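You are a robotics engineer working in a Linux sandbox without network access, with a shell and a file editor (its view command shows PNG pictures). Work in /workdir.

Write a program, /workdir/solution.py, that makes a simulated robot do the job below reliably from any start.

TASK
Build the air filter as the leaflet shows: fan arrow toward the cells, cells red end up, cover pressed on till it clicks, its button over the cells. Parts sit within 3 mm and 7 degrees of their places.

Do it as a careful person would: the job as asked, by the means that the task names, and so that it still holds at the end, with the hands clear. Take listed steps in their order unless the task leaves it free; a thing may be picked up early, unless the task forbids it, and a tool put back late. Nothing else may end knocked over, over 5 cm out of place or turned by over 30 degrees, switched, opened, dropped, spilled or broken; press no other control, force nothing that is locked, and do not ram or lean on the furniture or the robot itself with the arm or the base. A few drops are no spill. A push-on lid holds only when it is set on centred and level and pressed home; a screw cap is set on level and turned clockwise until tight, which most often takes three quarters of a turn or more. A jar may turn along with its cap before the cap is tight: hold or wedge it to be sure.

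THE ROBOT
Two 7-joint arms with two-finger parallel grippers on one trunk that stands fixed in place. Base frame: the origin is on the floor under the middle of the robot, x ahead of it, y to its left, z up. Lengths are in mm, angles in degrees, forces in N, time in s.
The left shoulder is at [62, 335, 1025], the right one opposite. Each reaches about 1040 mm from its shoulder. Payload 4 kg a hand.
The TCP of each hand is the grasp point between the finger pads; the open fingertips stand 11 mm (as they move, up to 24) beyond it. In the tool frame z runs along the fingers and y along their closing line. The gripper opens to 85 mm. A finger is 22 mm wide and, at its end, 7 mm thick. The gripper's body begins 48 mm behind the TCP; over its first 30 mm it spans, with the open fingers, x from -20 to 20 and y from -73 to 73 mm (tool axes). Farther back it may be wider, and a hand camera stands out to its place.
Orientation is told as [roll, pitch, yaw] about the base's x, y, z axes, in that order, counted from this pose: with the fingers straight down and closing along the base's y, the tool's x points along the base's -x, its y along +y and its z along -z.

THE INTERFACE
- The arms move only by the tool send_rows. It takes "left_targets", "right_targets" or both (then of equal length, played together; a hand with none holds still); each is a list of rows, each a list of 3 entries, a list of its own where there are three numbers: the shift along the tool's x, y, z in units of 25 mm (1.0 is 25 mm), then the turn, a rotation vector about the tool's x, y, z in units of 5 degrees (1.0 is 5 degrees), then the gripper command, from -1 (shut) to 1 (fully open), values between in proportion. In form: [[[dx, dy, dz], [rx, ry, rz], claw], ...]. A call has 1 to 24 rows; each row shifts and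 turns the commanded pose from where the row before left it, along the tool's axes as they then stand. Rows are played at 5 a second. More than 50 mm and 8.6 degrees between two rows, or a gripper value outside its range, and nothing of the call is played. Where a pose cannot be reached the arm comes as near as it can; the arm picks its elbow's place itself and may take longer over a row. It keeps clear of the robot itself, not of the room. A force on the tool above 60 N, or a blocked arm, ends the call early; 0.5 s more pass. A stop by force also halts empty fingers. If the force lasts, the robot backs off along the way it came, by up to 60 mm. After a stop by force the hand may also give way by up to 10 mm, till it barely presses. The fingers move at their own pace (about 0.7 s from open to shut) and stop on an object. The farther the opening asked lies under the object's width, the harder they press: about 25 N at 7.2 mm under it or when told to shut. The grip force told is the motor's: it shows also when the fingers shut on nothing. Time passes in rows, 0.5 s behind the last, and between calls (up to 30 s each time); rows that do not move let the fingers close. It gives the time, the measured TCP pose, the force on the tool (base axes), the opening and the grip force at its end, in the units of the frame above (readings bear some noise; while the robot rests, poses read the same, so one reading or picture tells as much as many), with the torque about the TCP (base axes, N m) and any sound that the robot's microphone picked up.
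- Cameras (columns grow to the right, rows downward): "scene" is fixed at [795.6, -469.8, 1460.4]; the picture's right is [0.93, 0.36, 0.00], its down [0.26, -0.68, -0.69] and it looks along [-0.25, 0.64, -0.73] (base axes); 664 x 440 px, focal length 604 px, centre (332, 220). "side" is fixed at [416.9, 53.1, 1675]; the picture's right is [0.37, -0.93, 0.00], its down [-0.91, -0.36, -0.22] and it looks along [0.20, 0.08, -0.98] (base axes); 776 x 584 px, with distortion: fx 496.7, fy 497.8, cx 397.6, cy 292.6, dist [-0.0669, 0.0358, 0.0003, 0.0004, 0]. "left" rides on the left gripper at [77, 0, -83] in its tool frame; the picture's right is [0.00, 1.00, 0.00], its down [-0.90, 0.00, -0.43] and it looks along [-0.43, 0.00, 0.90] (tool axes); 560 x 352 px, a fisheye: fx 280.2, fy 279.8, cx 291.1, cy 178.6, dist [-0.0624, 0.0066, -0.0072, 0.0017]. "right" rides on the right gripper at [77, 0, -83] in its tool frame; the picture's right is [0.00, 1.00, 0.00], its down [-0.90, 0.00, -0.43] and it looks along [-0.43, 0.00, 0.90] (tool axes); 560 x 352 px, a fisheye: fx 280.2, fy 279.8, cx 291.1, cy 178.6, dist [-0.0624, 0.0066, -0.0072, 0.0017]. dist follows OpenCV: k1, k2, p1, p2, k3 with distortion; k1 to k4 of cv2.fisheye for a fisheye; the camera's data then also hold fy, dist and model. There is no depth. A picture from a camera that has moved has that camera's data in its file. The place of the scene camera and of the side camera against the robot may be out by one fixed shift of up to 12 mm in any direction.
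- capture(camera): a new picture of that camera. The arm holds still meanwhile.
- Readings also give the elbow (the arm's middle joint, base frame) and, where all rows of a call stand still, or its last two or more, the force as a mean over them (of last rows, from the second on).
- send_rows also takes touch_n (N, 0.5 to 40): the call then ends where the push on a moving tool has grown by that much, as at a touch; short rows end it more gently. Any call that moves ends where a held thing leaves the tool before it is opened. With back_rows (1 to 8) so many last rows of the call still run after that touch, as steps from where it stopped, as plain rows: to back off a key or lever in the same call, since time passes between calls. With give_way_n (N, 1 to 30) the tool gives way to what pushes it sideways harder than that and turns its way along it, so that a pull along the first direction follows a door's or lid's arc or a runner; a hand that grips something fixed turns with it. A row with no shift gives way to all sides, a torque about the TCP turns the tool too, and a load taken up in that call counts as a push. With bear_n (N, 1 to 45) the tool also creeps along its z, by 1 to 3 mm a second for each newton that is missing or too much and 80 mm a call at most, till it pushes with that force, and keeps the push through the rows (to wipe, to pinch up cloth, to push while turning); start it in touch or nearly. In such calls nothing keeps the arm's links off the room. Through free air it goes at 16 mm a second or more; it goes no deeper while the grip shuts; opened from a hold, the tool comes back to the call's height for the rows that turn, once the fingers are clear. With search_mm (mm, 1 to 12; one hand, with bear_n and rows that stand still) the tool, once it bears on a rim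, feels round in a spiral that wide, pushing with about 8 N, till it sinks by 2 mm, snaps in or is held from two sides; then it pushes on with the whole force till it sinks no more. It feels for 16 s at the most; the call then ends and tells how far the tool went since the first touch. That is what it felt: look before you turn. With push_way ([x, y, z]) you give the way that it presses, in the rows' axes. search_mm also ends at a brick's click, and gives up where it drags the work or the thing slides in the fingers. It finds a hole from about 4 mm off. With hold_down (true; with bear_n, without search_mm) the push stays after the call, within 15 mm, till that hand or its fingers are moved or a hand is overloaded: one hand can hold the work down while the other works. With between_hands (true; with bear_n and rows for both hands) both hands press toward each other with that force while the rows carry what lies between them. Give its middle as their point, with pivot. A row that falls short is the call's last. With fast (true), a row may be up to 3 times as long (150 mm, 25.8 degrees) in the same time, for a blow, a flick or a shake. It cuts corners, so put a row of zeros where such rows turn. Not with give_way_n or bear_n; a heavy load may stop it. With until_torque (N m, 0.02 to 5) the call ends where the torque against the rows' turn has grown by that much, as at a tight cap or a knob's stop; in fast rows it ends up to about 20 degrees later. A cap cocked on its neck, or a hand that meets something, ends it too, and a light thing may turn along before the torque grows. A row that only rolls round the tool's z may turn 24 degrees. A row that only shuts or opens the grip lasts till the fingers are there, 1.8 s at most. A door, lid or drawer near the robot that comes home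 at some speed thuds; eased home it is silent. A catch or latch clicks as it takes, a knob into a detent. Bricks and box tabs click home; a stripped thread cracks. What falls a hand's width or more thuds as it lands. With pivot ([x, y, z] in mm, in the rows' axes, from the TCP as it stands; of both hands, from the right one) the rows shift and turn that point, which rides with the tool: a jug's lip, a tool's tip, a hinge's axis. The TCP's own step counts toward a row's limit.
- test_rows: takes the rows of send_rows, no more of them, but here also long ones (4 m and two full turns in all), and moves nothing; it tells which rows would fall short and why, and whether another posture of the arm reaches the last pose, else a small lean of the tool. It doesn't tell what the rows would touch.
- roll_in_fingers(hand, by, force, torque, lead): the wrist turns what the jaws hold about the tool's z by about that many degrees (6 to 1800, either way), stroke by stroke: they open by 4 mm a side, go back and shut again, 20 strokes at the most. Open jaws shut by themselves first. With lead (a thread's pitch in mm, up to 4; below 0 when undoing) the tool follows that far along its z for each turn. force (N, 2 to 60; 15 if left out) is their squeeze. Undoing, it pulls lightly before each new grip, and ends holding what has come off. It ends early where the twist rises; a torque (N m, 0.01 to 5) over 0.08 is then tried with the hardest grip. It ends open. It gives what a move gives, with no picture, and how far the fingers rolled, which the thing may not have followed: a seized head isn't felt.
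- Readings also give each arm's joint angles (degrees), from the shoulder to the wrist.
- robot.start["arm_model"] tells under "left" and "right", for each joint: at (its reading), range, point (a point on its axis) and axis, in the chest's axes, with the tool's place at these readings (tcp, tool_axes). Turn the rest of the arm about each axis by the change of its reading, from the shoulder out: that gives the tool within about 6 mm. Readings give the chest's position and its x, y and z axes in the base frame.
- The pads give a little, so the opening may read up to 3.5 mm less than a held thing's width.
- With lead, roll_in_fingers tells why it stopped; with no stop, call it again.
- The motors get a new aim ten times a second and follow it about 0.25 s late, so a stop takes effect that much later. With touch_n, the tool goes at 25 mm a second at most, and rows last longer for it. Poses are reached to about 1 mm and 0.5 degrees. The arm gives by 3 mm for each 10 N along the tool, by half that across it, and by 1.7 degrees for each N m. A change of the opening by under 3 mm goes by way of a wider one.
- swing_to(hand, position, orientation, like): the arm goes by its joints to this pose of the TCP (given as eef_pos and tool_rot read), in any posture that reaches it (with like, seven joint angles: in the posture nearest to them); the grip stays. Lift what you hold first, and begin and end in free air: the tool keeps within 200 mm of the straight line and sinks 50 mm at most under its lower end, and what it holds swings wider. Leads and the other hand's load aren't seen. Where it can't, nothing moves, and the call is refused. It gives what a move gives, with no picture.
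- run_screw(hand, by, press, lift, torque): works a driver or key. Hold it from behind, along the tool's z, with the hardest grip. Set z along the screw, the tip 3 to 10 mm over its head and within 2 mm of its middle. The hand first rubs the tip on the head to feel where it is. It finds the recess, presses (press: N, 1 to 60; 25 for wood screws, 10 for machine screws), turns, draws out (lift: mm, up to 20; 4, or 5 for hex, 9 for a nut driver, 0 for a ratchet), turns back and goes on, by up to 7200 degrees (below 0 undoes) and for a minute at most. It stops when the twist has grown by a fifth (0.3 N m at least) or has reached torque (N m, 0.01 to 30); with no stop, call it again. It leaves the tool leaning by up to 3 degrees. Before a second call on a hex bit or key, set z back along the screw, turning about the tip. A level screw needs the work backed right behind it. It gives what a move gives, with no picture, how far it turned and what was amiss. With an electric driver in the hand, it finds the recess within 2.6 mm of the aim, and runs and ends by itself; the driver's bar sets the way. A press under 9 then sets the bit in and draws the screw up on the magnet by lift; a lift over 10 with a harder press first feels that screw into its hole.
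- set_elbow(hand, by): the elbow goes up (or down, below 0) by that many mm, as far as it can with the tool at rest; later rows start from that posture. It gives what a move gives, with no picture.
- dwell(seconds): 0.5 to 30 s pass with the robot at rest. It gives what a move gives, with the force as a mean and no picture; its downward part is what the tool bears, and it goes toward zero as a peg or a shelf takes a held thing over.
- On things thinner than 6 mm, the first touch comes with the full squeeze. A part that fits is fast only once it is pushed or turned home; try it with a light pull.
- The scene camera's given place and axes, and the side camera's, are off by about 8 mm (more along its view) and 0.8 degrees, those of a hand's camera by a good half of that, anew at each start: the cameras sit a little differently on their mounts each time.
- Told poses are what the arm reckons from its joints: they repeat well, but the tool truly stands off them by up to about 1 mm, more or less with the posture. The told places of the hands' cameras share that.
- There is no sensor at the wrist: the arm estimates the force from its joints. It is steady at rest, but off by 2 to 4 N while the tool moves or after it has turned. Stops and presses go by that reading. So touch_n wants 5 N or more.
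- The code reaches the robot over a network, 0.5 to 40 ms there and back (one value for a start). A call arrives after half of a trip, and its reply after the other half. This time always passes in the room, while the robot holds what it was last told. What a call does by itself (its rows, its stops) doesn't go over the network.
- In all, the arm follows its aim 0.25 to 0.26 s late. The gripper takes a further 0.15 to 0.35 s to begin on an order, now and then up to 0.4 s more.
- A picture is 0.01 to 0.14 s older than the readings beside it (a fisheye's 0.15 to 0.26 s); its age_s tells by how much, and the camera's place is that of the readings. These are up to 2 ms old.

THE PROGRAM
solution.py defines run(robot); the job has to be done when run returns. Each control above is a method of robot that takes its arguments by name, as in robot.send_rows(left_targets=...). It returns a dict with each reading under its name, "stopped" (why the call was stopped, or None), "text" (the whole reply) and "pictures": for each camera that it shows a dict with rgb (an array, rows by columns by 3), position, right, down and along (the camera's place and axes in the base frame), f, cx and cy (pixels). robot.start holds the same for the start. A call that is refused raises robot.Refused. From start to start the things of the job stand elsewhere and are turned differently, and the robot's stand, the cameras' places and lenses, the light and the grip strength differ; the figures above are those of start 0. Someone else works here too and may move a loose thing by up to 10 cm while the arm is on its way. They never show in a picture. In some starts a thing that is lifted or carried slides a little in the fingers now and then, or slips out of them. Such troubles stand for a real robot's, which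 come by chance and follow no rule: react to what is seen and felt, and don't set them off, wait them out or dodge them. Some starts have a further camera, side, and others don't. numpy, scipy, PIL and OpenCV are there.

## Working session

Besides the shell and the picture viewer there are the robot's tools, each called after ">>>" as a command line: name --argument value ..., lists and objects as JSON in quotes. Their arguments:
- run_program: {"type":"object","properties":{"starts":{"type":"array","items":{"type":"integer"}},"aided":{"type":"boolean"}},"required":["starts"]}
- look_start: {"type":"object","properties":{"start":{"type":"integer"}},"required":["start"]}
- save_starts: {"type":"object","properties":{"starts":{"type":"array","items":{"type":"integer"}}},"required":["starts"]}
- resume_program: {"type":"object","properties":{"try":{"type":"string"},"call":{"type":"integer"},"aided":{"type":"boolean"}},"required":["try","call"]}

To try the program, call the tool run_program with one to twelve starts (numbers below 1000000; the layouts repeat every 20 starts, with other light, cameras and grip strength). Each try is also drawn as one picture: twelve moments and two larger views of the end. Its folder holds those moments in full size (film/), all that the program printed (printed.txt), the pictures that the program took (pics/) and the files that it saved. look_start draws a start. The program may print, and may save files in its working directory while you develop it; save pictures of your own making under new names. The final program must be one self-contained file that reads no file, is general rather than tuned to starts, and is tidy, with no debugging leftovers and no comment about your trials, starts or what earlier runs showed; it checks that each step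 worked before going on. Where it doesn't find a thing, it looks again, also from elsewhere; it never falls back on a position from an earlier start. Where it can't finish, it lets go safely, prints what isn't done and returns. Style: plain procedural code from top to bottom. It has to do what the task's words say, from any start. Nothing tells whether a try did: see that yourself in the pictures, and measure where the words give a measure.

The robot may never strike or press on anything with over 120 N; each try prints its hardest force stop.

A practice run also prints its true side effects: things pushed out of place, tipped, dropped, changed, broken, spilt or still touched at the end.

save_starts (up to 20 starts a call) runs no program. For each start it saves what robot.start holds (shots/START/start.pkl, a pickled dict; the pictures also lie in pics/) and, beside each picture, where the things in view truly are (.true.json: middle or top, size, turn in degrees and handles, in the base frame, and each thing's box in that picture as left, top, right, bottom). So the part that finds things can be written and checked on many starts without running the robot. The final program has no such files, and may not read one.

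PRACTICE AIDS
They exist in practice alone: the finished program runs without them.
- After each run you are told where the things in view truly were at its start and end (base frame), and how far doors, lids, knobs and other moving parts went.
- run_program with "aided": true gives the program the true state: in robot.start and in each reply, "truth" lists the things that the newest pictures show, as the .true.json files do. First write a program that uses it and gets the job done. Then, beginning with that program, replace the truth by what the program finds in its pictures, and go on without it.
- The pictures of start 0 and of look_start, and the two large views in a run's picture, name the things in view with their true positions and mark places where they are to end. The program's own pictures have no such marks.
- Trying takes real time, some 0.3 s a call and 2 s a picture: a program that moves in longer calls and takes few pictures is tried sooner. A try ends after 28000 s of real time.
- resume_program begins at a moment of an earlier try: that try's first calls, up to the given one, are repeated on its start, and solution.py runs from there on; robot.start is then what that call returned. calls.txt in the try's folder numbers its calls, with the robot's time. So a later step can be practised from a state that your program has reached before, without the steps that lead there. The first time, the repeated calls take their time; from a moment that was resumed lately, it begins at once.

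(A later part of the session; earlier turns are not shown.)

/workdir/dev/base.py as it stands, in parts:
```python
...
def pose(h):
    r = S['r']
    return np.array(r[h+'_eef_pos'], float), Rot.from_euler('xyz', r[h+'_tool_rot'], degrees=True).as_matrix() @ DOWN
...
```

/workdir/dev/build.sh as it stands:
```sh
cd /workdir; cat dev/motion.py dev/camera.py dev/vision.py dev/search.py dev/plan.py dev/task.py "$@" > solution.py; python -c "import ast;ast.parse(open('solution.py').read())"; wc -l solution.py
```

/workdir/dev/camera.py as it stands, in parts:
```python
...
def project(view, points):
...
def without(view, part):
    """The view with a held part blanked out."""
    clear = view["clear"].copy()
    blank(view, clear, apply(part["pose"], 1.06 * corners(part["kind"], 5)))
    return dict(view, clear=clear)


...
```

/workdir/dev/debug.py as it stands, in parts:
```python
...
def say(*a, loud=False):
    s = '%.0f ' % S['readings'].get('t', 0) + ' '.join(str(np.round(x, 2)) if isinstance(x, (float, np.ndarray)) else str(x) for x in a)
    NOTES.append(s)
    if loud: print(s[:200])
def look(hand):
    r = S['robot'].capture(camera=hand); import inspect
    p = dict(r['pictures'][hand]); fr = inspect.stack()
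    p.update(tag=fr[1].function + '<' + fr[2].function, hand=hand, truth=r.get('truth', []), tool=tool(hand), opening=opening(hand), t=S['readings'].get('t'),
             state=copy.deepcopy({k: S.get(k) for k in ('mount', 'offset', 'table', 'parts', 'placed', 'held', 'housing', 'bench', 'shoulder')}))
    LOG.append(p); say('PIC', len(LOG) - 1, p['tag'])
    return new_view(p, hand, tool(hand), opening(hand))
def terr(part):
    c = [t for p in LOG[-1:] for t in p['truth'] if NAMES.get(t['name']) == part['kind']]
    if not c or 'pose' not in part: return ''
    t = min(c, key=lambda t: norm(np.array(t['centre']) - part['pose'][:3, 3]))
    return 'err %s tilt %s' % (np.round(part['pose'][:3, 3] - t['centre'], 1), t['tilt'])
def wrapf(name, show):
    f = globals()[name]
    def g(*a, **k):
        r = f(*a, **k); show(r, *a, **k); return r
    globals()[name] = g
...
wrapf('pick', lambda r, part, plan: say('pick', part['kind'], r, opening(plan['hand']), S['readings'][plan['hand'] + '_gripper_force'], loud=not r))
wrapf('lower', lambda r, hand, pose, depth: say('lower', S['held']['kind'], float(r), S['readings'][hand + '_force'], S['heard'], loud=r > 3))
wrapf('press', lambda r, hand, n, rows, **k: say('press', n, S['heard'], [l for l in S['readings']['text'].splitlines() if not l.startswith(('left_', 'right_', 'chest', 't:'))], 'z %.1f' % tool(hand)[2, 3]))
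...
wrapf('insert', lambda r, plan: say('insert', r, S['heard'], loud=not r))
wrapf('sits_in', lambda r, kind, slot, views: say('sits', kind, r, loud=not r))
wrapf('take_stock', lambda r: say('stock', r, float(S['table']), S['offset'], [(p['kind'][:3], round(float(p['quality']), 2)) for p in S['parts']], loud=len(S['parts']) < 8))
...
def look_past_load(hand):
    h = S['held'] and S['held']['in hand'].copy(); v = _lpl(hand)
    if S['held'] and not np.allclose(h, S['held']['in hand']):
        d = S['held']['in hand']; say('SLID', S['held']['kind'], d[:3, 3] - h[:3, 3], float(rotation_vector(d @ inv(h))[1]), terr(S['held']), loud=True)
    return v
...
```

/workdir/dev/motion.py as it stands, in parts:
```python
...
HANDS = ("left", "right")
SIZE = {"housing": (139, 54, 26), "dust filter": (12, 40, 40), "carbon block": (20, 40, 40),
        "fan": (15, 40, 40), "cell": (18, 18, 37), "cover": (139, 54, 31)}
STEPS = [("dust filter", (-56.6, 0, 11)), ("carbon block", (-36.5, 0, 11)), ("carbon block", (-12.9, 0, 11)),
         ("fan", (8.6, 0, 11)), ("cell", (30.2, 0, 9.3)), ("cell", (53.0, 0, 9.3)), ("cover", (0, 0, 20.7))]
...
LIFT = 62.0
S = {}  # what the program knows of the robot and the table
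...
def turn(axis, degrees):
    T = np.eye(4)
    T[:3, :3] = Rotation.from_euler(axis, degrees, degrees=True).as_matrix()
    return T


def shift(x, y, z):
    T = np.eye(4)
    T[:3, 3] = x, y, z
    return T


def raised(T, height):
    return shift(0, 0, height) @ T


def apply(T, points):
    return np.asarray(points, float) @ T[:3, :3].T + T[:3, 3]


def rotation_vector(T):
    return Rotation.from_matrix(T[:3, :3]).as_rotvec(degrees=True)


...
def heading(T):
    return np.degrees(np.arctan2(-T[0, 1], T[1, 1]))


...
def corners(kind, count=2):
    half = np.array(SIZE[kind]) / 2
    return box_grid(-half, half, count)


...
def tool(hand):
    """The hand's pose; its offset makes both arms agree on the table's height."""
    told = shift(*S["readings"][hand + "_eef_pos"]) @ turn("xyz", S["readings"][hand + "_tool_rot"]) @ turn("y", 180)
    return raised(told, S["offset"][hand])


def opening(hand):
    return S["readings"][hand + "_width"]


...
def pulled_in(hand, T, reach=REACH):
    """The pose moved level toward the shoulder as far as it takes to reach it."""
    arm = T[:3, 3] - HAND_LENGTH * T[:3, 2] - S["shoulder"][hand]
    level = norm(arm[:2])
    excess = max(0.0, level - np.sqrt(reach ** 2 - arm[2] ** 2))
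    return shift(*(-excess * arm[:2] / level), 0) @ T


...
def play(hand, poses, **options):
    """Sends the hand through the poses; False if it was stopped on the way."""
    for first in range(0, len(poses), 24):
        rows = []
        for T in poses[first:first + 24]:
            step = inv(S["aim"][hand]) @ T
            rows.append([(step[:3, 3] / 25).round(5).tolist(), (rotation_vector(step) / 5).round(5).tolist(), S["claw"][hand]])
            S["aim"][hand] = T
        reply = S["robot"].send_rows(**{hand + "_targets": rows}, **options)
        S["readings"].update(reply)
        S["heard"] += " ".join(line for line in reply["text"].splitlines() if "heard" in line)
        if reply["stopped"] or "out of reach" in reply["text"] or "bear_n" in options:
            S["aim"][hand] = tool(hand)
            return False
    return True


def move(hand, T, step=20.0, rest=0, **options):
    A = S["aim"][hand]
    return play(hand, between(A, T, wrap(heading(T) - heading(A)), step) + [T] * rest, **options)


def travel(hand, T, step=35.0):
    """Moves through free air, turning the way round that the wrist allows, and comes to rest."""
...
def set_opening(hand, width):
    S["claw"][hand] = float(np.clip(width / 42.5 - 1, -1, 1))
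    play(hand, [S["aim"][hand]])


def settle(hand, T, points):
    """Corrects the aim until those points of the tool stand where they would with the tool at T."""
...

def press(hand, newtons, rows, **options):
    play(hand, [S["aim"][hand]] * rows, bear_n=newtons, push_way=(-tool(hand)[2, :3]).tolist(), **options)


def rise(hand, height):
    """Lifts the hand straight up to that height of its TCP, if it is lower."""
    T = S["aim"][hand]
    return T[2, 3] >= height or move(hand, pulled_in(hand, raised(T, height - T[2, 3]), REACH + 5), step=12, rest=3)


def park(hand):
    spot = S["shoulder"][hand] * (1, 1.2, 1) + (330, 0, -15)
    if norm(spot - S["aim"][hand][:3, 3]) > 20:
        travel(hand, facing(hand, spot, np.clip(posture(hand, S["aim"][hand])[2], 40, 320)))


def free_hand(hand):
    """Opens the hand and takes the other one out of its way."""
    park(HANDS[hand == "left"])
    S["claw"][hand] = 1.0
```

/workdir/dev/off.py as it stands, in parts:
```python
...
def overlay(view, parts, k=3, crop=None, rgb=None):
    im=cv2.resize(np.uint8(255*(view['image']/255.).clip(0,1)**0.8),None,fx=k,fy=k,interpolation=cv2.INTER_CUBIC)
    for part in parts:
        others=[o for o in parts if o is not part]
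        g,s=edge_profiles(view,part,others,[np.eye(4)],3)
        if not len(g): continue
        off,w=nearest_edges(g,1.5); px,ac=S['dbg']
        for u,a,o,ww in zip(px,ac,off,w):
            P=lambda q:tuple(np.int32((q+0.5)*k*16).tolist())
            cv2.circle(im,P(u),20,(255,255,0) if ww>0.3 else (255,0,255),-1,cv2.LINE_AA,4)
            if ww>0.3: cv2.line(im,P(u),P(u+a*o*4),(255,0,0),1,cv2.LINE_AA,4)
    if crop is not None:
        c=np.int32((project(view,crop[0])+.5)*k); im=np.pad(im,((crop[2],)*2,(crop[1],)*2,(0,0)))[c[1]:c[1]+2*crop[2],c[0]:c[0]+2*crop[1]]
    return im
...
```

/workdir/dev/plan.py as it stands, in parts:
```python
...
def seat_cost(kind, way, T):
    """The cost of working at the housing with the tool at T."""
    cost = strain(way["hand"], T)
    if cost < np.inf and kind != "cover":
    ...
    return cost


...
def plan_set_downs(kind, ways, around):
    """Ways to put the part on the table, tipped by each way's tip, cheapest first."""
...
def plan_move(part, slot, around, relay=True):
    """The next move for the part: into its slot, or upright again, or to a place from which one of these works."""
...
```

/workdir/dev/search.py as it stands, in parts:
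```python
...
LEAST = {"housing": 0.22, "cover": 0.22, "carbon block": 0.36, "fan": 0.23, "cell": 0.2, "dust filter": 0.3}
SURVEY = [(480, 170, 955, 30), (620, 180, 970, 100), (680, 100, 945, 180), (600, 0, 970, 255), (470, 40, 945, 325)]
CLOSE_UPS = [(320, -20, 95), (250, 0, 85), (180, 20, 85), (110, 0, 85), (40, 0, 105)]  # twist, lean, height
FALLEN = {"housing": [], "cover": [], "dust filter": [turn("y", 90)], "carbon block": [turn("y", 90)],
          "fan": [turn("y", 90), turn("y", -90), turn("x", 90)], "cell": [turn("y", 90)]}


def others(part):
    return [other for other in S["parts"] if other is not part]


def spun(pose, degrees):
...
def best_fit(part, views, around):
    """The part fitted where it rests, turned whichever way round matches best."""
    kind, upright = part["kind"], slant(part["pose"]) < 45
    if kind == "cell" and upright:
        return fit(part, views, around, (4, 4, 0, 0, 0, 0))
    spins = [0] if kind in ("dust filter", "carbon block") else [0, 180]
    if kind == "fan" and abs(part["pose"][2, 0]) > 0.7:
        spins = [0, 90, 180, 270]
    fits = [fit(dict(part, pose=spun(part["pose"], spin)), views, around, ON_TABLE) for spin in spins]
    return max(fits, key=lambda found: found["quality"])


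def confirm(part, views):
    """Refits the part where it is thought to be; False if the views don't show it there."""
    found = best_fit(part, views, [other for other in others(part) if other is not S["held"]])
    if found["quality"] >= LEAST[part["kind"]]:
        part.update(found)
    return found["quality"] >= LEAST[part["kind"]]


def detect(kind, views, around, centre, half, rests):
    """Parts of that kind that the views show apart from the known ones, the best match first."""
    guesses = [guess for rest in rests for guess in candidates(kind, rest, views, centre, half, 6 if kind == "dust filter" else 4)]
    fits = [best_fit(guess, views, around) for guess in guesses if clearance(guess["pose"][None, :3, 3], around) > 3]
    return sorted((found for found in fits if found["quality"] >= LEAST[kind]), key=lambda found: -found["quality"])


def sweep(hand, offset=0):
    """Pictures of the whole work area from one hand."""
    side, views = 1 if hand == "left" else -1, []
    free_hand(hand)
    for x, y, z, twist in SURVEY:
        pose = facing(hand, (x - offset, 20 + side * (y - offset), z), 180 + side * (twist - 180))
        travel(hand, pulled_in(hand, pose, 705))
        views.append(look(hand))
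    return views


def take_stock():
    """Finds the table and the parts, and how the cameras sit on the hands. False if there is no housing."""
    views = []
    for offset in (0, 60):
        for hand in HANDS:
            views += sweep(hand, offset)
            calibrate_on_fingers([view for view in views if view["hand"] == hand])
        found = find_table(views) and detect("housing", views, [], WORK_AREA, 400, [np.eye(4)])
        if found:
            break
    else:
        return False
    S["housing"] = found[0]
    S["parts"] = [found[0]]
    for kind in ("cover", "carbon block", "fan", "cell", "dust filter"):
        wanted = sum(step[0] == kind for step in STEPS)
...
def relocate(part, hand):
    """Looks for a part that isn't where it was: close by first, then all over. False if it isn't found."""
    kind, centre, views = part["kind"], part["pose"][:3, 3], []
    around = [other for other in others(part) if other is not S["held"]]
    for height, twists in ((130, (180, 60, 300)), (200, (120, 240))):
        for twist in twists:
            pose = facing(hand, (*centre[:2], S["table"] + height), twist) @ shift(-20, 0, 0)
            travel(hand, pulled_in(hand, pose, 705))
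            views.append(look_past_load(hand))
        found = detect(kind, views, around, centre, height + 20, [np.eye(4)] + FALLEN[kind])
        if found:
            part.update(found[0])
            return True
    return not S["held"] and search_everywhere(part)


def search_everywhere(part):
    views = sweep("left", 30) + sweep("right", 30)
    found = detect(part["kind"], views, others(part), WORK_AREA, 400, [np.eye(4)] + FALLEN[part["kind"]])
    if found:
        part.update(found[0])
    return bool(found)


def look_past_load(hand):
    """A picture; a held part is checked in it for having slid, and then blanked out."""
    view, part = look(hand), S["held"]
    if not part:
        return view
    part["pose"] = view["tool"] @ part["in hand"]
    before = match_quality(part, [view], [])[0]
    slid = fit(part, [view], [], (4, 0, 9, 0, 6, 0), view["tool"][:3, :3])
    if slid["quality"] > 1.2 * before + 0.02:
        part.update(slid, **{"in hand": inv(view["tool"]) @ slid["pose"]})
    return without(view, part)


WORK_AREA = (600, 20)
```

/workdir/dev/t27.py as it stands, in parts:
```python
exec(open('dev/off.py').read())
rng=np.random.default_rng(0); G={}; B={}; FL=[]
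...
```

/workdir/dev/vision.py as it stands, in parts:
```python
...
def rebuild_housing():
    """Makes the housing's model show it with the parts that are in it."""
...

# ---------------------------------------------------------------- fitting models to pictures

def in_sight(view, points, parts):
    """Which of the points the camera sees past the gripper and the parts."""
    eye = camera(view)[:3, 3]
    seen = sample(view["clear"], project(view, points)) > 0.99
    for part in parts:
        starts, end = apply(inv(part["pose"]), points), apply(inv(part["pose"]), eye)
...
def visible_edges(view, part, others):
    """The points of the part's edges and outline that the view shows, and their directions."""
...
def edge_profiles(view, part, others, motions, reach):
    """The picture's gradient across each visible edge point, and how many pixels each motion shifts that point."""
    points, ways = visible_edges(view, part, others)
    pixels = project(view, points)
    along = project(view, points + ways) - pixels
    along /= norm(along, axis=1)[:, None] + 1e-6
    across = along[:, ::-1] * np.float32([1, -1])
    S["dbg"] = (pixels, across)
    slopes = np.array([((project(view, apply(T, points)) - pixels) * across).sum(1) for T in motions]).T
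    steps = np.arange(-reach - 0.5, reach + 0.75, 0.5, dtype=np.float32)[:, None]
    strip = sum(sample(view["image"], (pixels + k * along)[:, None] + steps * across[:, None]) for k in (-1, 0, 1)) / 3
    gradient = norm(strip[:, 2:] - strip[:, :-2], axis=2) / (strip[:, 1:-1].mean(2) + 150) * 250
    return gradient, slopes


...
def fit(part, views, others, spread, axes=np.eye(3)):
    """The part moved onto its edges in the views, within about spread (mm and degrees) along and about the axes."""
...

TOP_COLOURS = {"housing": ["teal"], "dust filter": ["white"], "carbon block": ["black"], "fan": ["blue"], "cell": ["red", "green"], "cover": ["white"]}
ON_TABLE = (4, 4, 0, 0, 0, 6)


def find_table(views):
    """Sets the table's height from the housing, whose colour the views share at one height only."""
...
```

```bash
cd /workdir; python - <<'E'
s=open('dev/vision.py').read()
s=s.replace('''    S["dbg"] = (pixels, across)\n''','')
import re
s=re.sub(r'    if S.get\("verbose"\).*\n','',s)
tc='''TOP_COLOURS = {"housing": ["teal"], "dust filter": ["white"], "carbon block": ["black"], "fan": ["blue"], "cell": ["red", "green"], "cover": ["white"]}
ON_TABLE = (4, 4, 0, 0, 0, 6)


'''
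assert tc in s
s=s.replace(tc,'')
s=s.replace('''fitting models to pictures

''','''fitting models to pictures

TOP_COLOURS = {"housing": ["teal"], "dust filter": ["white"], "carbon block": ["black"], "fan": ["blue"],
               "cell": ["red", "green"], "cover": ["white"]}


''')
open('dev/vision.py','w').write(s)

s=open('dev/off.py').read()
s=s.replace("px,ac=S['dbg']","pts,ways=visible_edges(view,part,others); px=project(view,pts); al=project(view,pts+ways)-px; al/=norm(al,axis=1)[:,None]+1e-6; ac=al[:,::-1]*np.float32([1,-1])")
open('dev/off.py','w').write(s)

s=open('dev/search.py').read()
s=s.replace('''

WORK_AREA = (600, 20)
''','')
s=s.replace('''SURVEY = [''','''WORK_AREA = (600, 20)
SURVEY = [''',1)
s=s.replace("ON_TABLE) for spin","(4, 4, 0, 0, 0, 6)) for spin")
s=s.replace('''def others(part):
    return [other for other in S["parts"] if other is not part]
''','''def others(part):
    """The parts on the table besides this one."""
    return [other for other in S["parts"] if other is not part and other is not S["held"]]
''')
a=s.index('def confirm('); b=s.index('def detect(')
s=s[:a]+s[b:]
s=s.replace('''def sweep(''','''def confirm(part, views):
    """Refits the part at or near the place where it is thought to be; False if the views don't show it there."""
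    kind = part["kind"]
    fits = [best_fit(part, views, others(part))]
    if fits[0]["quality"] < 2 * LEAST[kind]:
        fits += detect(kind, views, others(part), part["pose"][:3, 3], 110, RESTS[kind])
    found = max(fits, key=lambda found: found["quality"])
    if found["quality"] >= LEAST[kind]:
        part.update(found)
    return found["quality"] >= LEAST[kind]


def sweep(''')
s=s.replace('''FALLEN = {"housing": [], "cover": [], "dust filter": [turn("y", 90)], "carbon block": [turn("y", 90)],
          "fan": [turn("y", 90), turn("y", -90), turn("x", 90)], "cell": [turn("y", 90)]}
''','''UPRIGHT, FLAT = np.eye(4), turn("y", 90)
RESTS = {"housing": [UPRIGHT], "cover": [UPRIGHT], "dust filter": [UPRIGHT, FLAT], "carbon block": [UPRIGHT, FLAT],
         "fan": [UPRIGHT, FLAT, inv(FLAT), turn("x", 90)], "cell": [UPRIGHT, FLAT]}
''')
s=s.replace('[np.eye(4)] + FALLEN[kind]','RESTS[kind]').replace('[np.eye(4)] + FALLEN[part["kind"]]','RESTS[part["kind"]]').replace('400, [np.eye(4)])','400, [UPRIGHT])')
s=s.replace('''    around = [other for other in others(part) if other is not S["held"]]
    for height''','''    for height''').replace('found = detect(kind, views, around, centre, height + 20','found = detect(kind, views, others(part), centre, height + 20')
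a=s.index('def look_past_load(')
s=s[:a]+'''def look_past_load(hand):
    """A picture. A held part is checked in it for having shifted or slid down in the fingers, and then blanked out."""
    view, part = look(hand), S["held"]
    if not part:
        return view
    axes = turn("z", heading(view["tool"]))[:3, :3]
    steady = fit(dict(part, pose=view["tool"] @ part["in hand"]), [view], others(part), (0, 1.4, 0, 0, 0, 0), axes)
    slid = fit(steady, [view], others(part), (0.7, 0.5, 9, 0, 0, 0), axes)
    sunk = steady["pose"][2, 3] - slid["pose"][2, 3] > 1.5 and slid["quality"] > 1.25 * steady["quality"]
    part.update(slid if sunk else steady)
    part["in hand"] = inv(view["tool"]) @ part["pose"]
    return without(view, part)
'''
open('dev/search.py','w').write(s)

s=open('dev/motion.py').read()
s=s.replace('''        S["heard"] += " ".join(line for line in reply["text"].splitlines() if "heard" in line)
        if reply["stopped"] or "out of reach" in reply["text"] or "bear_n" in options:
''','''        S["clicked"] |= any("heard" in line and ("snap" in line or "click" in line) for line in reply["text"].splitlines())
        if reply["stopped"] or "out of reach" in reply["text"]:
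''')
s=s.replace('''push_way=(-tool(hand)[2, :3]).tolist(), **options)
''','''push_way=(-tool(hand)[2, :3]).tolist(), **options)
    S["aim"][hand] = tool(hand)
''').replace('''def press(hand, newtons, rows, **options):
''','''def press(hand, newtons, rows, **options):
    """Bears straight down with that force."""
''')
open('dev/motion.py','w').write(s)
E
cat > dev/task.py <<'E'


# ---------------------------------------------------------------- picking and placing

def holding(hand):
    """Whether the fingers still stand apart by the held part's width."""
    return -6 < opening(hand) - S["held"]["width"] < 3


def still_held(hand):
    """If the fingers have lost their part, notes where, opens them and returns False."""
    part = S["held"]
    if holding(hand):
        return True
    part.update(pose=tool(hand) @ part["in hand"], astray=True)
    S["held"] = None
    set_opening(hand, max(part["width"], opening(hand)) + 8)
    rise(hand, S["table"] + 110)
    return False


def let_go(hand):
    """Opens a little and draws the hand up."""
    set_opening(hand, S["held"]["width"] + 8)
    S["held"] = None
    rise(hand, tool(hand)[2, 3] + LIFT)


def pick(part, plan):
    """Looks at the part from above, grips it and lifts it. False if it isn't as planned or isn't held."""
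    hand, grip, width = plan["hand"], plan["grip"], plan["size"][1]
    free_hand(hand)
    planned = part["pose"] @ grip
    travel(hand, raised(planned, LIFT))
    if not confirm(part, [look(hand)]):
        part["astray"] = True
        return False
    T = part["pose"] @ grip
    if norm(T[:3, 3] - planned[:3, 3]) > 8 or norm(rotation_vector(inv(T) @ planned)) > 10:
        return False
    S["claw"][hand] = (width + 14) / 42.5 - 1
    move(hand, raised(T, LIFT), rest=3)
    move(hand, T, step=5, touch_n=8)
    if tool(hand)[2, 3] - T[2, 3] > 3:
        rise(hand, T[2, 3] + LIFT)
        part["astray"] = True
        return False
    settle(hand, T, [(0, 0, 20)])
    set_opening(hand, width - 9)
    play(hand, [S["aim"][hand]] * 2)
    part.update({"hand": hand, "width": width, "came from": part["pose"], "in hand": inv(grip)})
    S["held"] = part
    if holding(hand):
        view, gripped = look(hand), tool(hand) @ inv(grip)
        gripped[2, 3] = part["pose"][2, 3]
        part.update(fit(dict(part, pose=gripped), [view], others(part), (2, 1, 0, 0, 0, 0), turn("z", heading(T))[:3, :3]))
        part["in hand"] = inv(view["tool"]) @ part["pose"]
        rise(hand, T[2, 3] + LIFT)
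    return still_held(hand)


def carry(hand, pose):
    """Carries the held part to that pose, or as near as the arm reaches. False if it is lost on the way."""
    travel(hand, pulled_in(hand, pose @ inv(S["held"]["in hand"])), step=20)
    return still_held(hand)


def height_above(hand, pose):
    return (tool(hand) @ S["held"]["in hand"])[2, 3] - pose[2, 3]


def lower(hand, pose):
    """Lowers the held part until it touches, to 4 mm under the pose at the most. True if it got down to the pose."""
    move(hand, raised(S["aim"][hand], -height_above(hand, pose) - 4), step=2, touch_n=7)
    return height_above(hand, pose) < 3


def set_down(hand, goal):
    """Stands the held part on the table."""
    part = S["held"]
    if not carry(hand, raised(goal, LIFT)):
        return
    look_past_load(hand)
    if move(hand, raised(goal, 12) @ inv(part["in hand"]), step=5, touch_n=8):
        lower(hand, goal)
    if still_held(hand):
        part["astray"] = abs(height_above(hand, goal)) > 4
        part["pose"] = shift(*(tool(hand) @ part["in hand"] - goal)[:2, 3], 0) @ goal
        let_go(hand)


def put_aside(plan):
    """Gets rid of the held part at a free place."""
    part = S["held"]
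    plans = plan_set_downs(part["kind"], [dict(plan, tip=0)], others(part))
    set_down(plan["hand"], plans[0]["goal"] if plans else part["came from"])


def approach(plan):
    """Brings the held part to just over its seat, checking the housing's place on the way. False if that fails."""
    hand, seat, part, housing = plan["hand"], plan["seat"], S["held"], S["housing"]
    kind = part["kind"]
    side = np.sign(apply(inv(housing["pose"]), S["shoulder"][hand])[1])
    if not carry(hand, housing["pose"] @ shift(0, side * (40 + SIZE[kind][1]), LIFT) @ seat):
        return False
    housing["astray"] = not (confirm(housing, [look_past_load(hand)]) or relocate(housing, hand))
    if not still_held(hand) or housing["astray"]:
        return False
    if seat_cost(kind, plan, raised(housing["pose"], 1) @ seat @ plan["grip"]) == np.inf:
        return False
    if not carry(hand, raised(housing["pose"], LIFT) @ seat):
        return False
    over = raised(seat, 18 - seat[2, 3] + SIZE[kind][2] / 2)
    if not move(hand, housing["pose"] @ over @ inv(part["in hand"]), step=5, rest=3, touch_n=7) and not still_held(hand):
        return False
    fitted = fit(housing, [look_past_load(hand)], [], (1.4, 1.4, 0, 0, 0, 1))
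    if fitted["seen"] > 80:
        if fitted["quality"] < LEAST["housing"]:
            return False
        housing.update(fitted)
    underside = corners(kind)[apply(seat, corners(kind))[:, 2] < seat[2, 3]]
    settle(hand, housing["pose"] @ over @ inv(part["in hand"]), apply(part["in hand"], underside))
    return still_held(hand)


def push_home(hand, goal):
    """Lowers the held part into its seat, feeling for the way in if it sticks. True if it is home; the cover must click."""
    S["clicked"] = False
    if not lower(hand, goal) and holding(hand):
        look_past_load(hand)
        if height_above(hand, goal) >= 3 and not S["clicked"]:
            press(hand, 8, 2, search_mm=4)
    if not still_held(hand):
        return False
    if S["held"]["kind"] != "cover":
        return height_above(hand, goal) < 3
    if S["clicked"] or height_above(hand, goal) < 4:
        press(hand, 25, 8)
        if not S["clicked"]:
            press(hand, 40, 8)
    return S["clicked"]


def insert(plan):
    """Sets the held part into its seat and lets go of it there. If that fails, the hand ends empty all the same."""
    hand, part = plan["hand"], S["held"]
    for _ in range(3):
        if approach(plan) and push_home(hand, S["housing"]["pose"] @ plan["seat"]):
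            part["pose"] = S["housing"]["pose"] @ plan["seat"]
            let_go(hand)
            return True
        if S["held"]:
            rise(hand, tool(hand)[2, 3] + LIFT - height_above(hand, S["housing"]["pose"] @ plan["seat"]))
        if not S["held"] or not still_held(hand):
            return False
    put_aside(plan)
    return False


def sits_in(kind, slot, views):
    """Whether the views show such a part in that slot."""
    housing = S["housing"]
    place = housing["pose"] @ shift(*slot)
    found = fit(dict(kind=kind, pose=place), views, [housing], (1.4, 1.4, 1, 0, 0, 0 if kind == "cell" else 1))
    return found["quality"] >= LEAST[kind] and norm(found["pose"][:3, 3] - place[:3, 3]) < 2.5


def install(kind, slot):
    """Does one step of the leaflet. False if it can't be done."""
    for _ in range(12):
        loose = [part for part in S["parts"] if part["kind"] == kind]
        if not loose:
            part = dict(kind=kind)
            if not search_everywhere(part):
                return False
            S["parts"].append(part)
            continue
        part = next((part for part in [S["housing"]] + loose if part.get("astray")), None)
        if part:
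            hand = min(HANDS, key=lambda hand: norm(part["pose"][:3, 3] - S["shoulder"][hand]))
            free_hand(hand)
            part["astray"] = False
            if not relocate(part, hand):
                if part is S["housing"]:
                    return False
                S["parts"] = others(part)
            continue
        plans = [(plan, part) for part in loose for plan in [plan_move(part, slot, others(part))] if plan]
        if not plans:
            return False
        plan, part = min(plans, key=lambda pair: ("goal" in pair[0], pair[0]["cost"]))
        if not pick(part, plan):
            continue
        if "goal" in plan:
            set_down(plan["hand"], plan["goal"])
        elif insert(plan):
            view = look(plan["hand"])
            if kind != "cover":
                S["housing"].update(fit(S["housing"], [without(view, part)], [], (1.4, 1.4, 0, 0, 0, 1)))
            if sits_in(kind, slot, [view]):
                S["parts"] = others(part)
                S["placed"].append((kind, slot))
                rebuild_housing()
                return True
            part["astray"] = True
    return False


def start_up(robot):
    chest, axes = np.array(robot.start["chest position"]), np.array(robot.start["chest axes"])
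    S.update(robot=robot, readings=dict(robot.start), clicked=False, held=None, parts=[], placed=[], table=0.0)
    S["offset"] = {hand: 0.0 for hand in HANDS}
    S["shoulder"] = {hand: chest + np.array(robot.start["arm_model"][hand]["point"][1]) @ axes for hand in HANDS}
    S["aim"] = {hand: tool(hand) for hand in HANDS}
    S["claw"] = {hand: 1.0 for hand in HANDS}
    S["mount"] = {hand: np.eye(4) for hand in HANDS}
    rebuild_housing()


def run(robot):
    start_up(robot)
    if take_stock():
        for kind, slot in STEPS:
            if not install(kind, slot):
                break
    for hand in HANDS:
        park(hand)
    missing = [kind for kind, _ in STEPS[len(S["placed"]):]]
    print("Not fitted: " + ", ".join(missing) if missing else "The air filter is built.")
E
python - <<'E'
s=open('/workdir/dev/debug.py').read()
s=s.replace("""wrapf('lower', lambda r, hand, pose, depth: say('lower', S['held']['kind'], float(r), S['readings'][hand + '_force'], S['heard'], loud=r > 3))""",
"""wrapf('lower', lambda r, hand, pose: say('lower', S['held']['kind'], float(height_above(hand, pose)), S['readings'][hand + '_force'], S['clicked'], loud=not r))
wrapf('approach', lambda r, plan: r or say('APPROACH failed', loud=True))
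wrapf('push_home', lambda r, hand, goal: r or say('PUSH failed', S['held'] and float(height_above(hand, goal)), loud=True))""")
s=s.replace("S['heard']","S['clicked']")
s=s.replace("if S['held'] and not np.allclose(h, S['held']['in hand']):","if S['held']: say('inhand', S['held']['in hand'][:3, 3], float(S['held']['quality']), terr(S['held']))\n    if S['held'] and abs(h - S['held']['in hand'])[2, 3] > 1:")
s=s.replace("wrapf('sits_in', lambda r, kind, slot, views: say('sits', kind, r, loud=not r))","""wrapf('fit', lambda r, *a: S.update(lastfit=r))
wrapf('sits_in', lambda r, kind, slot, views: say('sits', kind, r, float(S['lastfit']['quality']), S['lastfit']['seen'], (inv(S['housing']['pose']) @ S['lastfit']['pose'])[:3, 3] - slot, terr(S['lastfit']), loud=not r))""")
s=s.replace("p.update(tag=fr[1].function + '<' + fr[2].function,","p.update(tag='<'.join([f.function for f in fr[1:6] if f.function != 'g'][:3]).replace('look_past_load<look_past_load', 'load'),")
open('/workdir/dev/debug.py','w').write(s)
E
sh dev/build.sh dev/debug.py
```

```text
1183 solution.py
```

>>> run_program --starts '[0,1,3,6,12,13]' --aided true

```text
start 0: the program ran to its end; ended at 405 s after 215 calls; force stops 0; side effects: none; picture: runs/010_start0/film.png
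truly, at the start (base frame, mm): filter housing middle [629.0, -50.0, 743.0], turned 87.0 degrees; dust filter middle [495.0, 34.0, 750.0], turned -68.0 degrees; carbon block middle [471.0, 149.0, 750.0], turned 122.0 degrees; carbon block middle [740.0, 211.0, 750.0], turned 177.0 degrees; filter fan middle [670.0, 233.0, 750.0], turned 97.0 degrees; battery cell middle [609.0, 80.0, 748.0], turned 91.0 degrees; battery cell middle [750.0, -74.0, 748.0], turned -125.0 degrees; filter cover middle [781.0, 93.0, 745.0], turned -133.0 degrees; air filter leaflet middle [854.0, 303.0, 863.0], turned -45.0 degrees; yellow cloth middle [846.0, -246.0, 747.0], its own corners [[797.0, -245.0, 731.0], [872.0, -301.0, 731.0], [927.0, -258.0, 731.0], [819.0, -123.0, 731.0]], 27% lying open
truly, at the end (base frame, mm): filter housing middle [629.0, -48.0, 743.0], turned 87.0 degrees; dust filter middle [626.0, -105.0, 754.0], turned 87.0 degrees; carbon block middle [627.0, -85.0, 754.0], turned -93.0 degrees; carbon block middle [628.0, -61.0, 754.0], turned 87.0 degrees; filter fan middle [630.0, -40.0, 754.0], turned 87.0 degrees; battery cell middle [631.0, -18.0, 752.0], turned -84.0 degrees; battery cell middle [632.0, 4.0, 752.0], turned -66.0 degrees; filter cover middle [629.0, -48.0, 764.0], turned 87.0 degrees
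362 pick cover False 85.1 0.0
364 pick cover False 85.1 0.0
The air filter is built.

start 1: the program ran to its end; ended at 385 s after 196 calls; force stops 0; side effects: none; picture: runs/010_start1/film.png
truly, at the start (base frame, mm): filter housing middle [525.0, 183.0, 743.0], turned 114.0 degrees; dust filter middle [578.0, -112.0, 750.0], turned 170.0 degrees; carbon block middle [710.0, 121.0, 750.0], turned -124.0 degrees; carbon block middle [382.0, 144.0, 750.0], turned -125.0 degrees; filter fan middle [749.0, -66.0, 750.0], turned 57.0 degrees; battery cell middle [562.0, 39.0, 748.0], turned -12.0 degrees; battery cell middle [681.0, -131.0, 748.0], turned -119.0 degrees; filter cover middle [440.0, 23.0, 745.0], turned 132.0 degrees; air filter leaflet middle [820.0, 282.0, 863.0], turned -36.0 degrees
truly, at the end (base frame, mm): filter housing middle [523.0, 184.0, 743.0], turned 114.0 degrees; dust filter middle [545.0, 132.0, 754.0], turned 114.0 degrees; carbon block middle [537.0, 150.0, 754.0], turned 114.0 degrees; carbon block middle [527.0, 172.0, 754.0], turned -66.0 degrees; filter fan middle [519.0, 192.0, 754.0], turned 114.0 degrees; battery cell middle [511.0, 212.0, 752.0], turned -111.0 degrees; battery cell middle [502.0, 233.0, 752.0], turned -19.0 degrees; filter cover middle [523.0, 184.0, 764.0], turned 114.0 degrees
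370 lower cover 7.5 [1.5, 0.7, -0.1] False
The air filter is built.

start 3: the program ran to its end; ended at 348 s after 187 calls; force stops 0; side effects: none; picture: runs/010_start3/film.png
truly, at the start (base frame, mm): filter housing middle [656.0, 140.0, 743.0], turned 26.0 degrees; dust filter middle [622.0, 244.0, 750.0], turned 169.0 degrees; carbon block middle [494.0, 26.0, 750.0], turned -94.0 degrees; carbon block middle [644.0, -22.0, 750.0], turned 17.0 degrees; filter fan middle [681.0, 36.0, 750.0], turned -167.0 degrees; battery cell middle [518.0, 81.0, 748.0], turned -179.0 degrees; battery cell middle [647.0, -178.0, 748.0], turned 44.0 degrees; filter cover middle [437.0, 121.0, 745.0], turned -135.0 degrees
truly, at the end (base frame, mm): filter housing middle [653.0, 139.0, 743.0], turned 26.0 degrees; dust filter middle [603.0, 114.0, 754.0], turned -154.0 degrees; carbon block middle [620.0, 123.0, 754.0], turned -154.0 degrees; carbon block middle [642.0, 133.0, 754.0], turned 26.0 degrees; filter fan middle [661.0, 143.0, 754.0], turned 26.0 degrees; battery cell middle [680.0, 153.0, 752.0], turned -109.0 degrees; battery cell middle [700.0, 162.0, 752.0], turned 111.0 degrees; filter cover middle [653.0, 139.0, 764.0], turned 26.0 degrees
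143 lower dust filter 5.1 [-1.1, 0.9, -0.4] False
143 SLID dust filter [0.2  0.02 4.99] 0.0 err [-0.   0.4 -0.1] tilt 0
205 pick fan False 85.3 0.1
229 SLID fan [-0.07  0.44  2.15] 0.0 err [ 1.5 -0.1 -1.7] tilt 0
260 SLID cell [ 0.09 -0.48  6.86] 0.0 err [-0.2 -1.   0.2] tilt 3
330 SLID cover [-0.88 -0.6   5.49] -0.0 err [-0.7  0.6  0.3] tilt 0
The air filter is built.

start 6: the program ran to its end; ended at 596 s after 309 calls; force stops 0; side effects: none; picture: runs/010_start6/film.png
truly, at the start (base frame, mm): filter housing middle [655.0, -34.0, 743.0], turned -143.0 degrees; dust filter middle [416.0, -89.0, 750.0], turned -167.0 degrees; carbon block middle [665.0, 160.0, 750.0], turned -11.0 degrees; carbon block middle [618.0, 73.0, 750.0], turned 146.0 degrees; filter fan middle [588.0, 9.0, 750.0], turned -32.0 degrees; battery cell middle [478.0, -79.0, 748.0], turned -121.0 degrees; battery cell middle [629.0, -228.0, 748.0], turned 40.0 degrees; filter cover middle [483.0, 131.0, 745.0], turned 98.0 degrees; air filter leaflet middle [809.0, 262.0, 863.0], turned -48.0 degrees; yellow cloth middle [775.0, -317.0, 747.0], its own corners [[727.0, -315.0, 731.0], [801.0, -371.0, 731.0], [856.0, -329.0, 731.0], [749.0, -194.0, 731.0]], 27% lying open
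truly, at the end (base frame, mm): filter housing middle [656.0, -35.0, 743.0], turned -143.0 degrees; dust filter middle [701.0, -1.0, 754.0], turned -143.0 degrees; carbon block middle [685.0, -13.0, 754.0], turned -142.0 degrees; carbon block middle [666.0, -28.0, 754.0], turned -142.0 degrees; filter fan middle [649.0, -41.0, 754.0], turned -143.0 degrees; battery cell middle [614.0, -67.0, 752.0], turned 30.0 degrees; battery cell middle [632.0, -54.0, 752.0], turned 139.0 degrees; filter cover middle [656.0, -35.0, 764.0], turned -142.0 degrees
188 APPROACH failed
190 APPROACH failed
193 APPROACH failed
208 insert False False
245 lower carbon block 4.1 [-0.2, 0.0, 2.0] False
245 SLID carbon block [ 0.34 -0.01  2.02] -0.0 err [1.4 1.7 2.4] tilt 0
386 stop stopped in row 9 (left hand): the held thing left the tool; the commanded pose is now the measured one [576.1 -20.2 846. ]
387 LOST 26.2 [576.  -20.2 846. ]
387 APPROACH failed
387 insert False False
408 RELOCATE cell True 0.72 [555.91 -11.69 739.33] [-1.  0.  0.] err [-0.1  1.3  0.3] tilt 90
408 plan cell ('right', ('tip', -90), 129, 50)
481 lower cell 15.8 [-0.1, -2.3, -1.0] False
481 SLID cell [0.32 0.13 1.67] 0.0 err [-0.8 -0.2 -1.2] tilt 1
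532 stop stopped in row 19 (right hand): the held thing left the tool; the commanded pose is now the measured one [597.9   39.9  842.21]
534 LOST 61.9 [598.    39.9  842.31]
534 APPROACH failed
534 insert False False
555 RELOCATE cover True 0.78 [578.07  58.13 745.83] [0. 0. 1.] err [0.1 0.1 0.8] tilt 0
The air filter is built.

start 12: the program ran to its end; ended at 495 s after 252 calls; force stops 0; side effects: none; picture: runs/010_start12/film.png
truly, at the start (base frame, mm): filter housing middle [556.0, 63.0, 743.0], turned -63.0 degrees; dust filter middle [507.0, 242.0, 750.0], turned -177.0 degrees; carbon block middle [701.0, 20.0, 750.0], turned -76.0 degrees; carbon block middle [657.0, -97.0, 750.0], turned 115.0 degrees; filter fan middle [724.0, 128.0, 750.0], turned 37.0 degrees; battery cell middle [486.0, -1.0, 748.0], turned 147.0 degrees; battery cell middle [794.0, -157.0, 748.0], turned 145.0 degrees; filter cover middle [667.0, 255.0, 745.0], turned -16.0 degrees; yellow cloth middle [846.0, -246.0, 747.0], its own corners [[797.0, -245.0, 731.0], [872.0, -301.0, 731.0], [927.0, -258.0, 731.0], [819.0, -123.0, 731.0]], 27% lying open
truly, at the end (base frame, mm): filter housing middle [554.0, 66.0, 743.0], turned -63.0 degrees; dust filter middle [528.0, 117.0, 754.0], turned 117.0 degrees; carbon block middle [548.0, 77.0, 754.0], turned 117.0 degrees; carbon block middle [537.0, 99.0, 754.0], turned 117.0 degrees; filter fan middle [558.0, 59.0, 754.0], turned -63.0 degrees; battery cell middle [579.0, 19.0, 752.0], turned -124.0 degrees; battery cell middle [568.0, 40.0, 752.0], turned -120.0 degrees; filter cover middle [554.0, 66.0, 764.0], turned -63.0 degrees
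295 stop stopped in row 11 (left hand): the held thing left the tool; the commanded pose is now the measured one [506.1   9.3 843.2]
296 LOST 26.0 [506.1   9.3 843.2]
296 APPROACH failed
296 insert False False
310 RELOCATE cell True 0.68 [503.7   43.22 739.26] [-1.  0.  0.] err [-0.3  2.2  0.3] tilt 90
310 plan cell ('left', ('tip', 0), 15, 0)
350 plan cell ('left', ('tip', 0), 17, 0)
383 plan cell ('left', ('tip', 90), 136, 40)
The air filter is built.

start 13: the program ran to its end; ended at 438 s after 240 calls; force stops 0; side effects: none; picture: runs/010_start13/film.png
truly, at the start (base frame, mm): filter housing middle [702.0, -25.0, 743.0], turned -129.0 degrees; dust filter middle [545.0, 84.0, 750.0], turned -86.0 degrees; carbon block middle [723.0, 318.0, 750.0], turned -16.0 degrees; carbon block middle [529.0, 151.0, 750.0], turned -116.0 degrees; filter fan middle [737.0, -114.0, 750.0], turned 165.0 degrees; battery cell middle [636.0, 99.0, 748.0], turned -18.0 degrees; battery cell middle [790.0, 50.0, 748.0], turned -2.0 degrees; filter cover middle [733.0, 191.0, 745.0], turned 119.0 degrees
truly, at the end (base frame, mm): filter housing middle [700.0, -27.0, 743.0], turned -129.0 degrees; dust filter middle [736.0, 17.0, 754.0], turned -129.0 degrees; carbon block middle [708.0, -18.0, 754.0], turned -129.0 degrees; carbon block middle [723.0, 1.0, 754.0], turned -129.0 degrees; filter fan middle [695.0, -34.0, 754.0], turned -129.0 degrees; battery cell middle [681.0, -51.0, 752.0], turned 2.0 degrees; battery cell middle [667.0, -68.0, 752.0], turned 21.0 degrees; filter cover middle [700.0, -27.0, 764.0], turned -129.0 degrees
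163 plan carbon block ('left', ('tip', 0), 2, 0)
184 SLID carbon block [ 0.32 -0.13  1.94] -0.0 err [0.4 0.6 2.3] tilt 1
197 plan carbon block ('left', ('tip', 0), 2, 0)
345 SLID cell [-0.91 -0.22  2.26] -0.0 err [-0.9 -0.3 -1.8] tilt 1
360 plan cover ('left', ('tip', 0), 1, 0)
The air filter is built.
```

```bash
cd /workdir; grep -v -e PIC -e settle runs/010_start0/notes.txt | tail -22 | cut -c1-150; echo; awk '$1>=160 && $1<=250' runs/010_start6/notes.txt | cut -c1-150; echo;  awk '$1>=296 && $1<=420' runs/010_start12/notes.txt | grep -v PIC| cut -c1-150; grep -h sits runs/010*/notes.txt | cut -d' ' -f3- | sort | awk '{printf "%s | ", substr($0,1,60)} NR%3==0{print ""}'
```

```text
340 inhand [-0.82 -0.35 31.06] 0.74 err [-0.3 -0.7 -0.6] tilt 0
349 stop stopped in row 16 (right hand): the force on the tool changed by as much as was asked; the commanded pose now  [631.2    1.6  783.41]
349 lower cell 0.09 [0.8, -0.7, 0.0] False
353 insert True False
353 sits cell True 0.63 57 [-0.4  -0.2   0.25] err [ 0.1 -0.   0.6] tilt 0
353 plan cover ('left', False, 44, 24)
362 confirm cover True 0.66 109 err [14.8 -7.8  0.5] tilt 0
362 pick cover False 85.1 0.0
362 plan cover ('left', False, 1, 0)
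364 confirm cover True 0.74 125 err [0.2 1.1 0.5] tilt 0
364 pick cover False 85.1 0.0
364 plan cover ('left', False, 1, 0)
366 confirm cover True 0.69 125 err [-0.   1.3  0.5] tilt 0
375 pick cover True 54.1 20.2
380 inhand [-0.93  0.   15.86] 0.43 err [-0.3 -1.2 -0.2] tilt 1
380 confirm housing True 0.65 545 err [0.5 0.1 0. ] tilt 0
386 inhand [-0.93 -0.23 15.86] 0.57 err [ 0.2 -0.5  0.8] tilt 0
394 stop stopped in row 9 (left hand): the force on the tool changed by as much as was asked; the commanded pose now li [628.4 -49.6 779.8]
394 lower cover 0.19 [-0.5, 0.7, 0.8] True
396 press 25 True ["left joints allow a turn about the tool's z of: [130.0, -250.0]"] z 768.9
400 insert True True
400 sits cover True 0.85 125 [ 0.21 -0.5  -0.04] err [-0.   0.3 -0.3] tilt 0

162 insert True False
162 PIC 24 install<run<run
162 sits dust filter True 0.85 50 [-0.52 -0.2   0.61] err [-0.6  0.9  0.9] tilt 0
162 plan carbon block ('right', False, 13, 0)
162 plan carbon block ('left', False, 12, 0)
173 PIC 25 pick<install<run
173 confirm carbon block True 0.91 80 err [0.9 0.2 0.3] tilt 0
177 settle 0.14
180 PIC 26 pick<install<run
183 pick carbon block True 39.9 34.1
188 PIC 27 load<approach
188 inhand [-3.17 -0.03 27.86] 0.37 err [-0.6 -0.3  0.3] tilt 0
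188 confirm housing True 0.71 391 err [-0.  -0.1  0.3] tilt 0
188 APPROACH failed
190 PIC 28 load<approach
190 inhand [-3.17  0.35 27.86] 0.21 err [-1.  -0.3  0.1] tilt 0
190 confirm housing True 0.72 391 err [0.7 0.2 0.3] tilt 0
190 APPROACH failed
193 PIC 29 load<approach
193 inhand [-3.17  0.27 27.86] 0.24 err [-1.  -0.4  0.1] tilt 0
193 confirm housing True 0.73 391 err [0.6 0.3 0.3] tilt 0
193 APPROACH failed
198 PIC 30 load<set_down
198 inhand [-3.17 -0.64 27.86] 0.62 err [ 1.1 -0.3  0.4] tilt 0
204 stop stopped in row 9 (left hand): the force on the tool changed by as much as was asked; the commanded pose now li [451.1 -13.8 778.1]
204 lower carbon block -0.1 [-0.7, -1.5, 0.3] False
208 insert False False
208 plan carbon block ('right', False, 13, 0)
208 plan carbon block ('right', False, 10, 0)
217 PIC 31 pick<install<run
217 confirm carbon block True 0.79 81 err [-0.4  1.9  0.3] tilt 0
227 settle 0.58
229 PIC 32 pick<install<run
232 pick carbon block True 39.9 28.1
235 PIC 33 load<approach
235 inhand [-0.26 -0.75 28.08] 0.29 err [ 0.5  1.8 -0.1] tilt 0
235 confirm housing True 0.51 228 err [-1.6  0.9  0.3] tilt 0
240 PIC 34 load<approach
240 inhand [-0.26 -0.22 28.08] 0.5 err [0.4 1.2 4.1] tilt 0
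241 settle 0.23
245 stop stopped in row 16 (right hand): the force on the tool changed by as much as was asked; the commanded pose now  [684.3  -11.6  786.51]
245 lower carbon block 4.1 [-0.2, 0.0, 2.0] False
245 PIC 35 load<push_home
245 inhand [ 0.07 -0.23 30.1 ] 0.77 err [1.4 1.7 2.4] tilt 0
245 SLID carbon block [ 0.34 -0.01  2.02] -0.0 err [1.4 1.7 2.4] tilt 0
248 insert True False
248 PIC 36 install<run<run
248 sits carbon block True 0.79 48 [-0.5   0.28  0.05] err [-0.1  1.3  0.4] tilt 0
248 plan carbon block ('right', False, 11, 0)

296 LOST 26.0 [506.1   9.3 843.2]
296 APPROACH failed
296 insert False False
310 RELOCATE cell True 0.68 [503.7   43.22 739.26] [-1.  0.  0.] err [-0.3  2.2  0.3] tilt 90
310 plan cell ('left', ('tip', 0), 15, 0)
310 plan cell ('right', False, 19, 12)
321 confirm cell True 0.42 62 err [ 0.6 -1.2  0.8] tilt 0
325 settle 0.29
330 pick cell True 18.1 30.6
335 inhand [-2.41 -0.19 31.82] 0.75 err [ 0.1 -0.6  0.5] tilt 0
335 confirm housing True 0.63 571 err [ 0.6 -0.8  0.3] tilt 0
339 inhand [-2.41 -0.34 31.82] 0.55 err [ 0.1 -0.5 -0.3] tilt 0
342 settle 0.1
346 stop stopped in row 16 (right hand): the force on the tool changed by as much as was asked; the commanded pose now  [571.2   34.9  784.49]
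346 lower cell 0.33 [0.1, 0.6, 3.2] False
350 insert True False
350 sits cell True 0.24 57 [-0.17  0.3   0.07] err [ 0.2 -0.5  0.6] tilt 0
350 plan cell ('left', ('tip', 0), 17, 0)
362 confirm cell True 0.65 66 err [-0.2  2.2  0.3] tilt 90
366 settle 0.39
371 pick cell True 17.6 30.0
374 inhand [ 2.78 -0.35 16.93] 0.56 err [-0.   1.8  0.8] tilt 90
378 lower cell -0.2 [-1.7, 0.9, 5.8] False
383 plan cell ('left', ('tip', 90), 136, 40)
386 confirm cell True 0.68 63 err [1.2 2.1 0.3] tilt 90
392 settle 0.14
397 pick cell True 18.1 27.5
400 inhand [ 2.87 -0.81 22.94] 0.38 err [-0.4  1.5  1.8] tilt 1
405 stop stopped in row 8 (left hand): the force on the tool changed by as much as was asked; the commanded pose now li [624.2 -67.3 762.5]
405 lower cell 1.29 [-0.1, 1.1, 0.4] False
409 plan cell ('right', False, 6, 0)
carbon block True 0.52 81 [0.35 0.2  0.4 ] err [-0.7 -0.5  0 | carbon block True 0.54 81 [ 0.05 -0.52  0.54] err [-0.7  0.5 | carbon block True 0.57 81 [0.34 0.14 0.75] err [-0.3  1.4  1 | 
carbon block True 0.66 48 [-0.94 -0.23  0.03] err [ 0.4 -1.2 | carbon block True 0.69 47 [-0.75 -0.11 -0.08] err [ 0.  -0.6 | carbon block True 0.69 47 [-0.76  0.08  0.12] err [ 0.2 -0.7 | 
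carbon block True 0.7 54 [ 0.7   0.21 -0.24] err [-1.6 -0.5  | carbon block True 0.75 47 [-0.1   0.04  0.83] err [ 0.3 -1.6 | carbon block True 0.77 50 [ 0.08 -0.43 -0.04] err [-0.7  1.5 | 
carbon block True 0.79 48 [-0.5   0.28  0.05] err [-0.1  1.3 | carbon block True 0.83 49 [ 0.62 -0.21 -0.03] err [-0.1  0.1 | carbon block True 0.86 52 [0.18 0.04 0.06] err [-1.2 -0.4  0 | 
cell True 0.22 56 [0.39 0.22 0.1 ] err [-1.   1.2  0.7] tilt | cell True 0.24 57 [-0.17  0.3   0.07] err [ 0.2 -0.5  0.6] t | cell True 0.24 57 [-0.25  0.18  0.16] err [0.1 0.2 0.8] tilt | 
cell True 0.31 53 [-0.11 -0.06  0.25] err [-0.1 -0.1  0.7] t | cell True 0.31 55 [0.61 0.42 0.24] err [0.8 1.1 0.6] tilt 0 | cell True 0.33 58 [ 0.58 -0.04  0.19] err [-0.1 -0.4  0.8] t | 
cell True 0.36 57 [-0.43 -0.09 -0.02] err [-0.7 -1.   0.6] t | cell True 0.37 59 [-1.11  0.15  0.34] err [-0.7 -0.3  1. ] t | cell True 0.38 57 [-0.54 -0.5  -0.03] err [-0.7  0.2  0.1] t | 
cell True 0.43 57 [-0.49 -0.36  0.27] err [ 1.  -1.3  0.7] t | cell True 0.43 58 [0.37 0.64 0.15] err [-0.8  0.3  0.3] tilt | cell True 0.63 57 [-0.4  -0.2   0.25] err [ 0.1 -0.   0.6] t | 
cover True 0.56 125 [1.16 0.97 1.24] err [ 0.2 -2.4  1.1] ti | cover True 0.69 125 [-0.3   0.83 -0.2 ] err [-0.2 -0.9 -0.2] | cover True 0.76 125 [-0.24 -0.07  0.13] err [-0.7  0.3 -0.4] | 
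cover True 0.78 125 [-0.06  0.6  -0.28] err [-0.7  0.4 -0.2] | cover True 0.82 125 [-0.11 -0.24  0.32] err [-0.1  1.6  0.3] | cover True 0.85 125 [ 0.21 -0.5  -0.04] err [-0.   0.3 -0.3] | 
dust filter True 0.48 75 [ 0.7  -0.07  0.49] err [0.1 1.3 0. | dust filter True 0.51 75 [0.81 0.28 0.42] err [-0.3  0.7  0. | dust filter True 0.63 50 [-0.46 -0.25  1.01] err [ 0.  -1.6  | 
dust filter True 0.74 49 [-0.4   0.04  0.66] err [ 0.3 -1.5  | dust filter True 0.85 50 [-0.08  0.02  0.86] err [-0.8 -0.3  | dust filter True 0.85 50 [-0.52 -0.2   0.61] err [-0.6  0.9  | 
fan True 0.67 91 [0.04 0.62 0.29] err [0.3 2.1 0.6] tilt 0 | fan True 0.68 78 [-0.54  0.07  0.54] err [-0.5  0.6  0.4] ti | fan True 0.68 91 [ 0.54 -0.3   0.53] err [0.2 1.  0.6] tilt  | 
fan True 0.7 93 [-0.39 -0.57  0.04] err [ 0.9 -1.2  0.2] til | fan True 0.73 80 [-0.25  0.08  0.2 ] err [-0.4  1.9  0.5] ti | fan True 0.74 78 [-0.23  0.02  0.42] err [ 0.3 -0.1  0.8] ti | 
```

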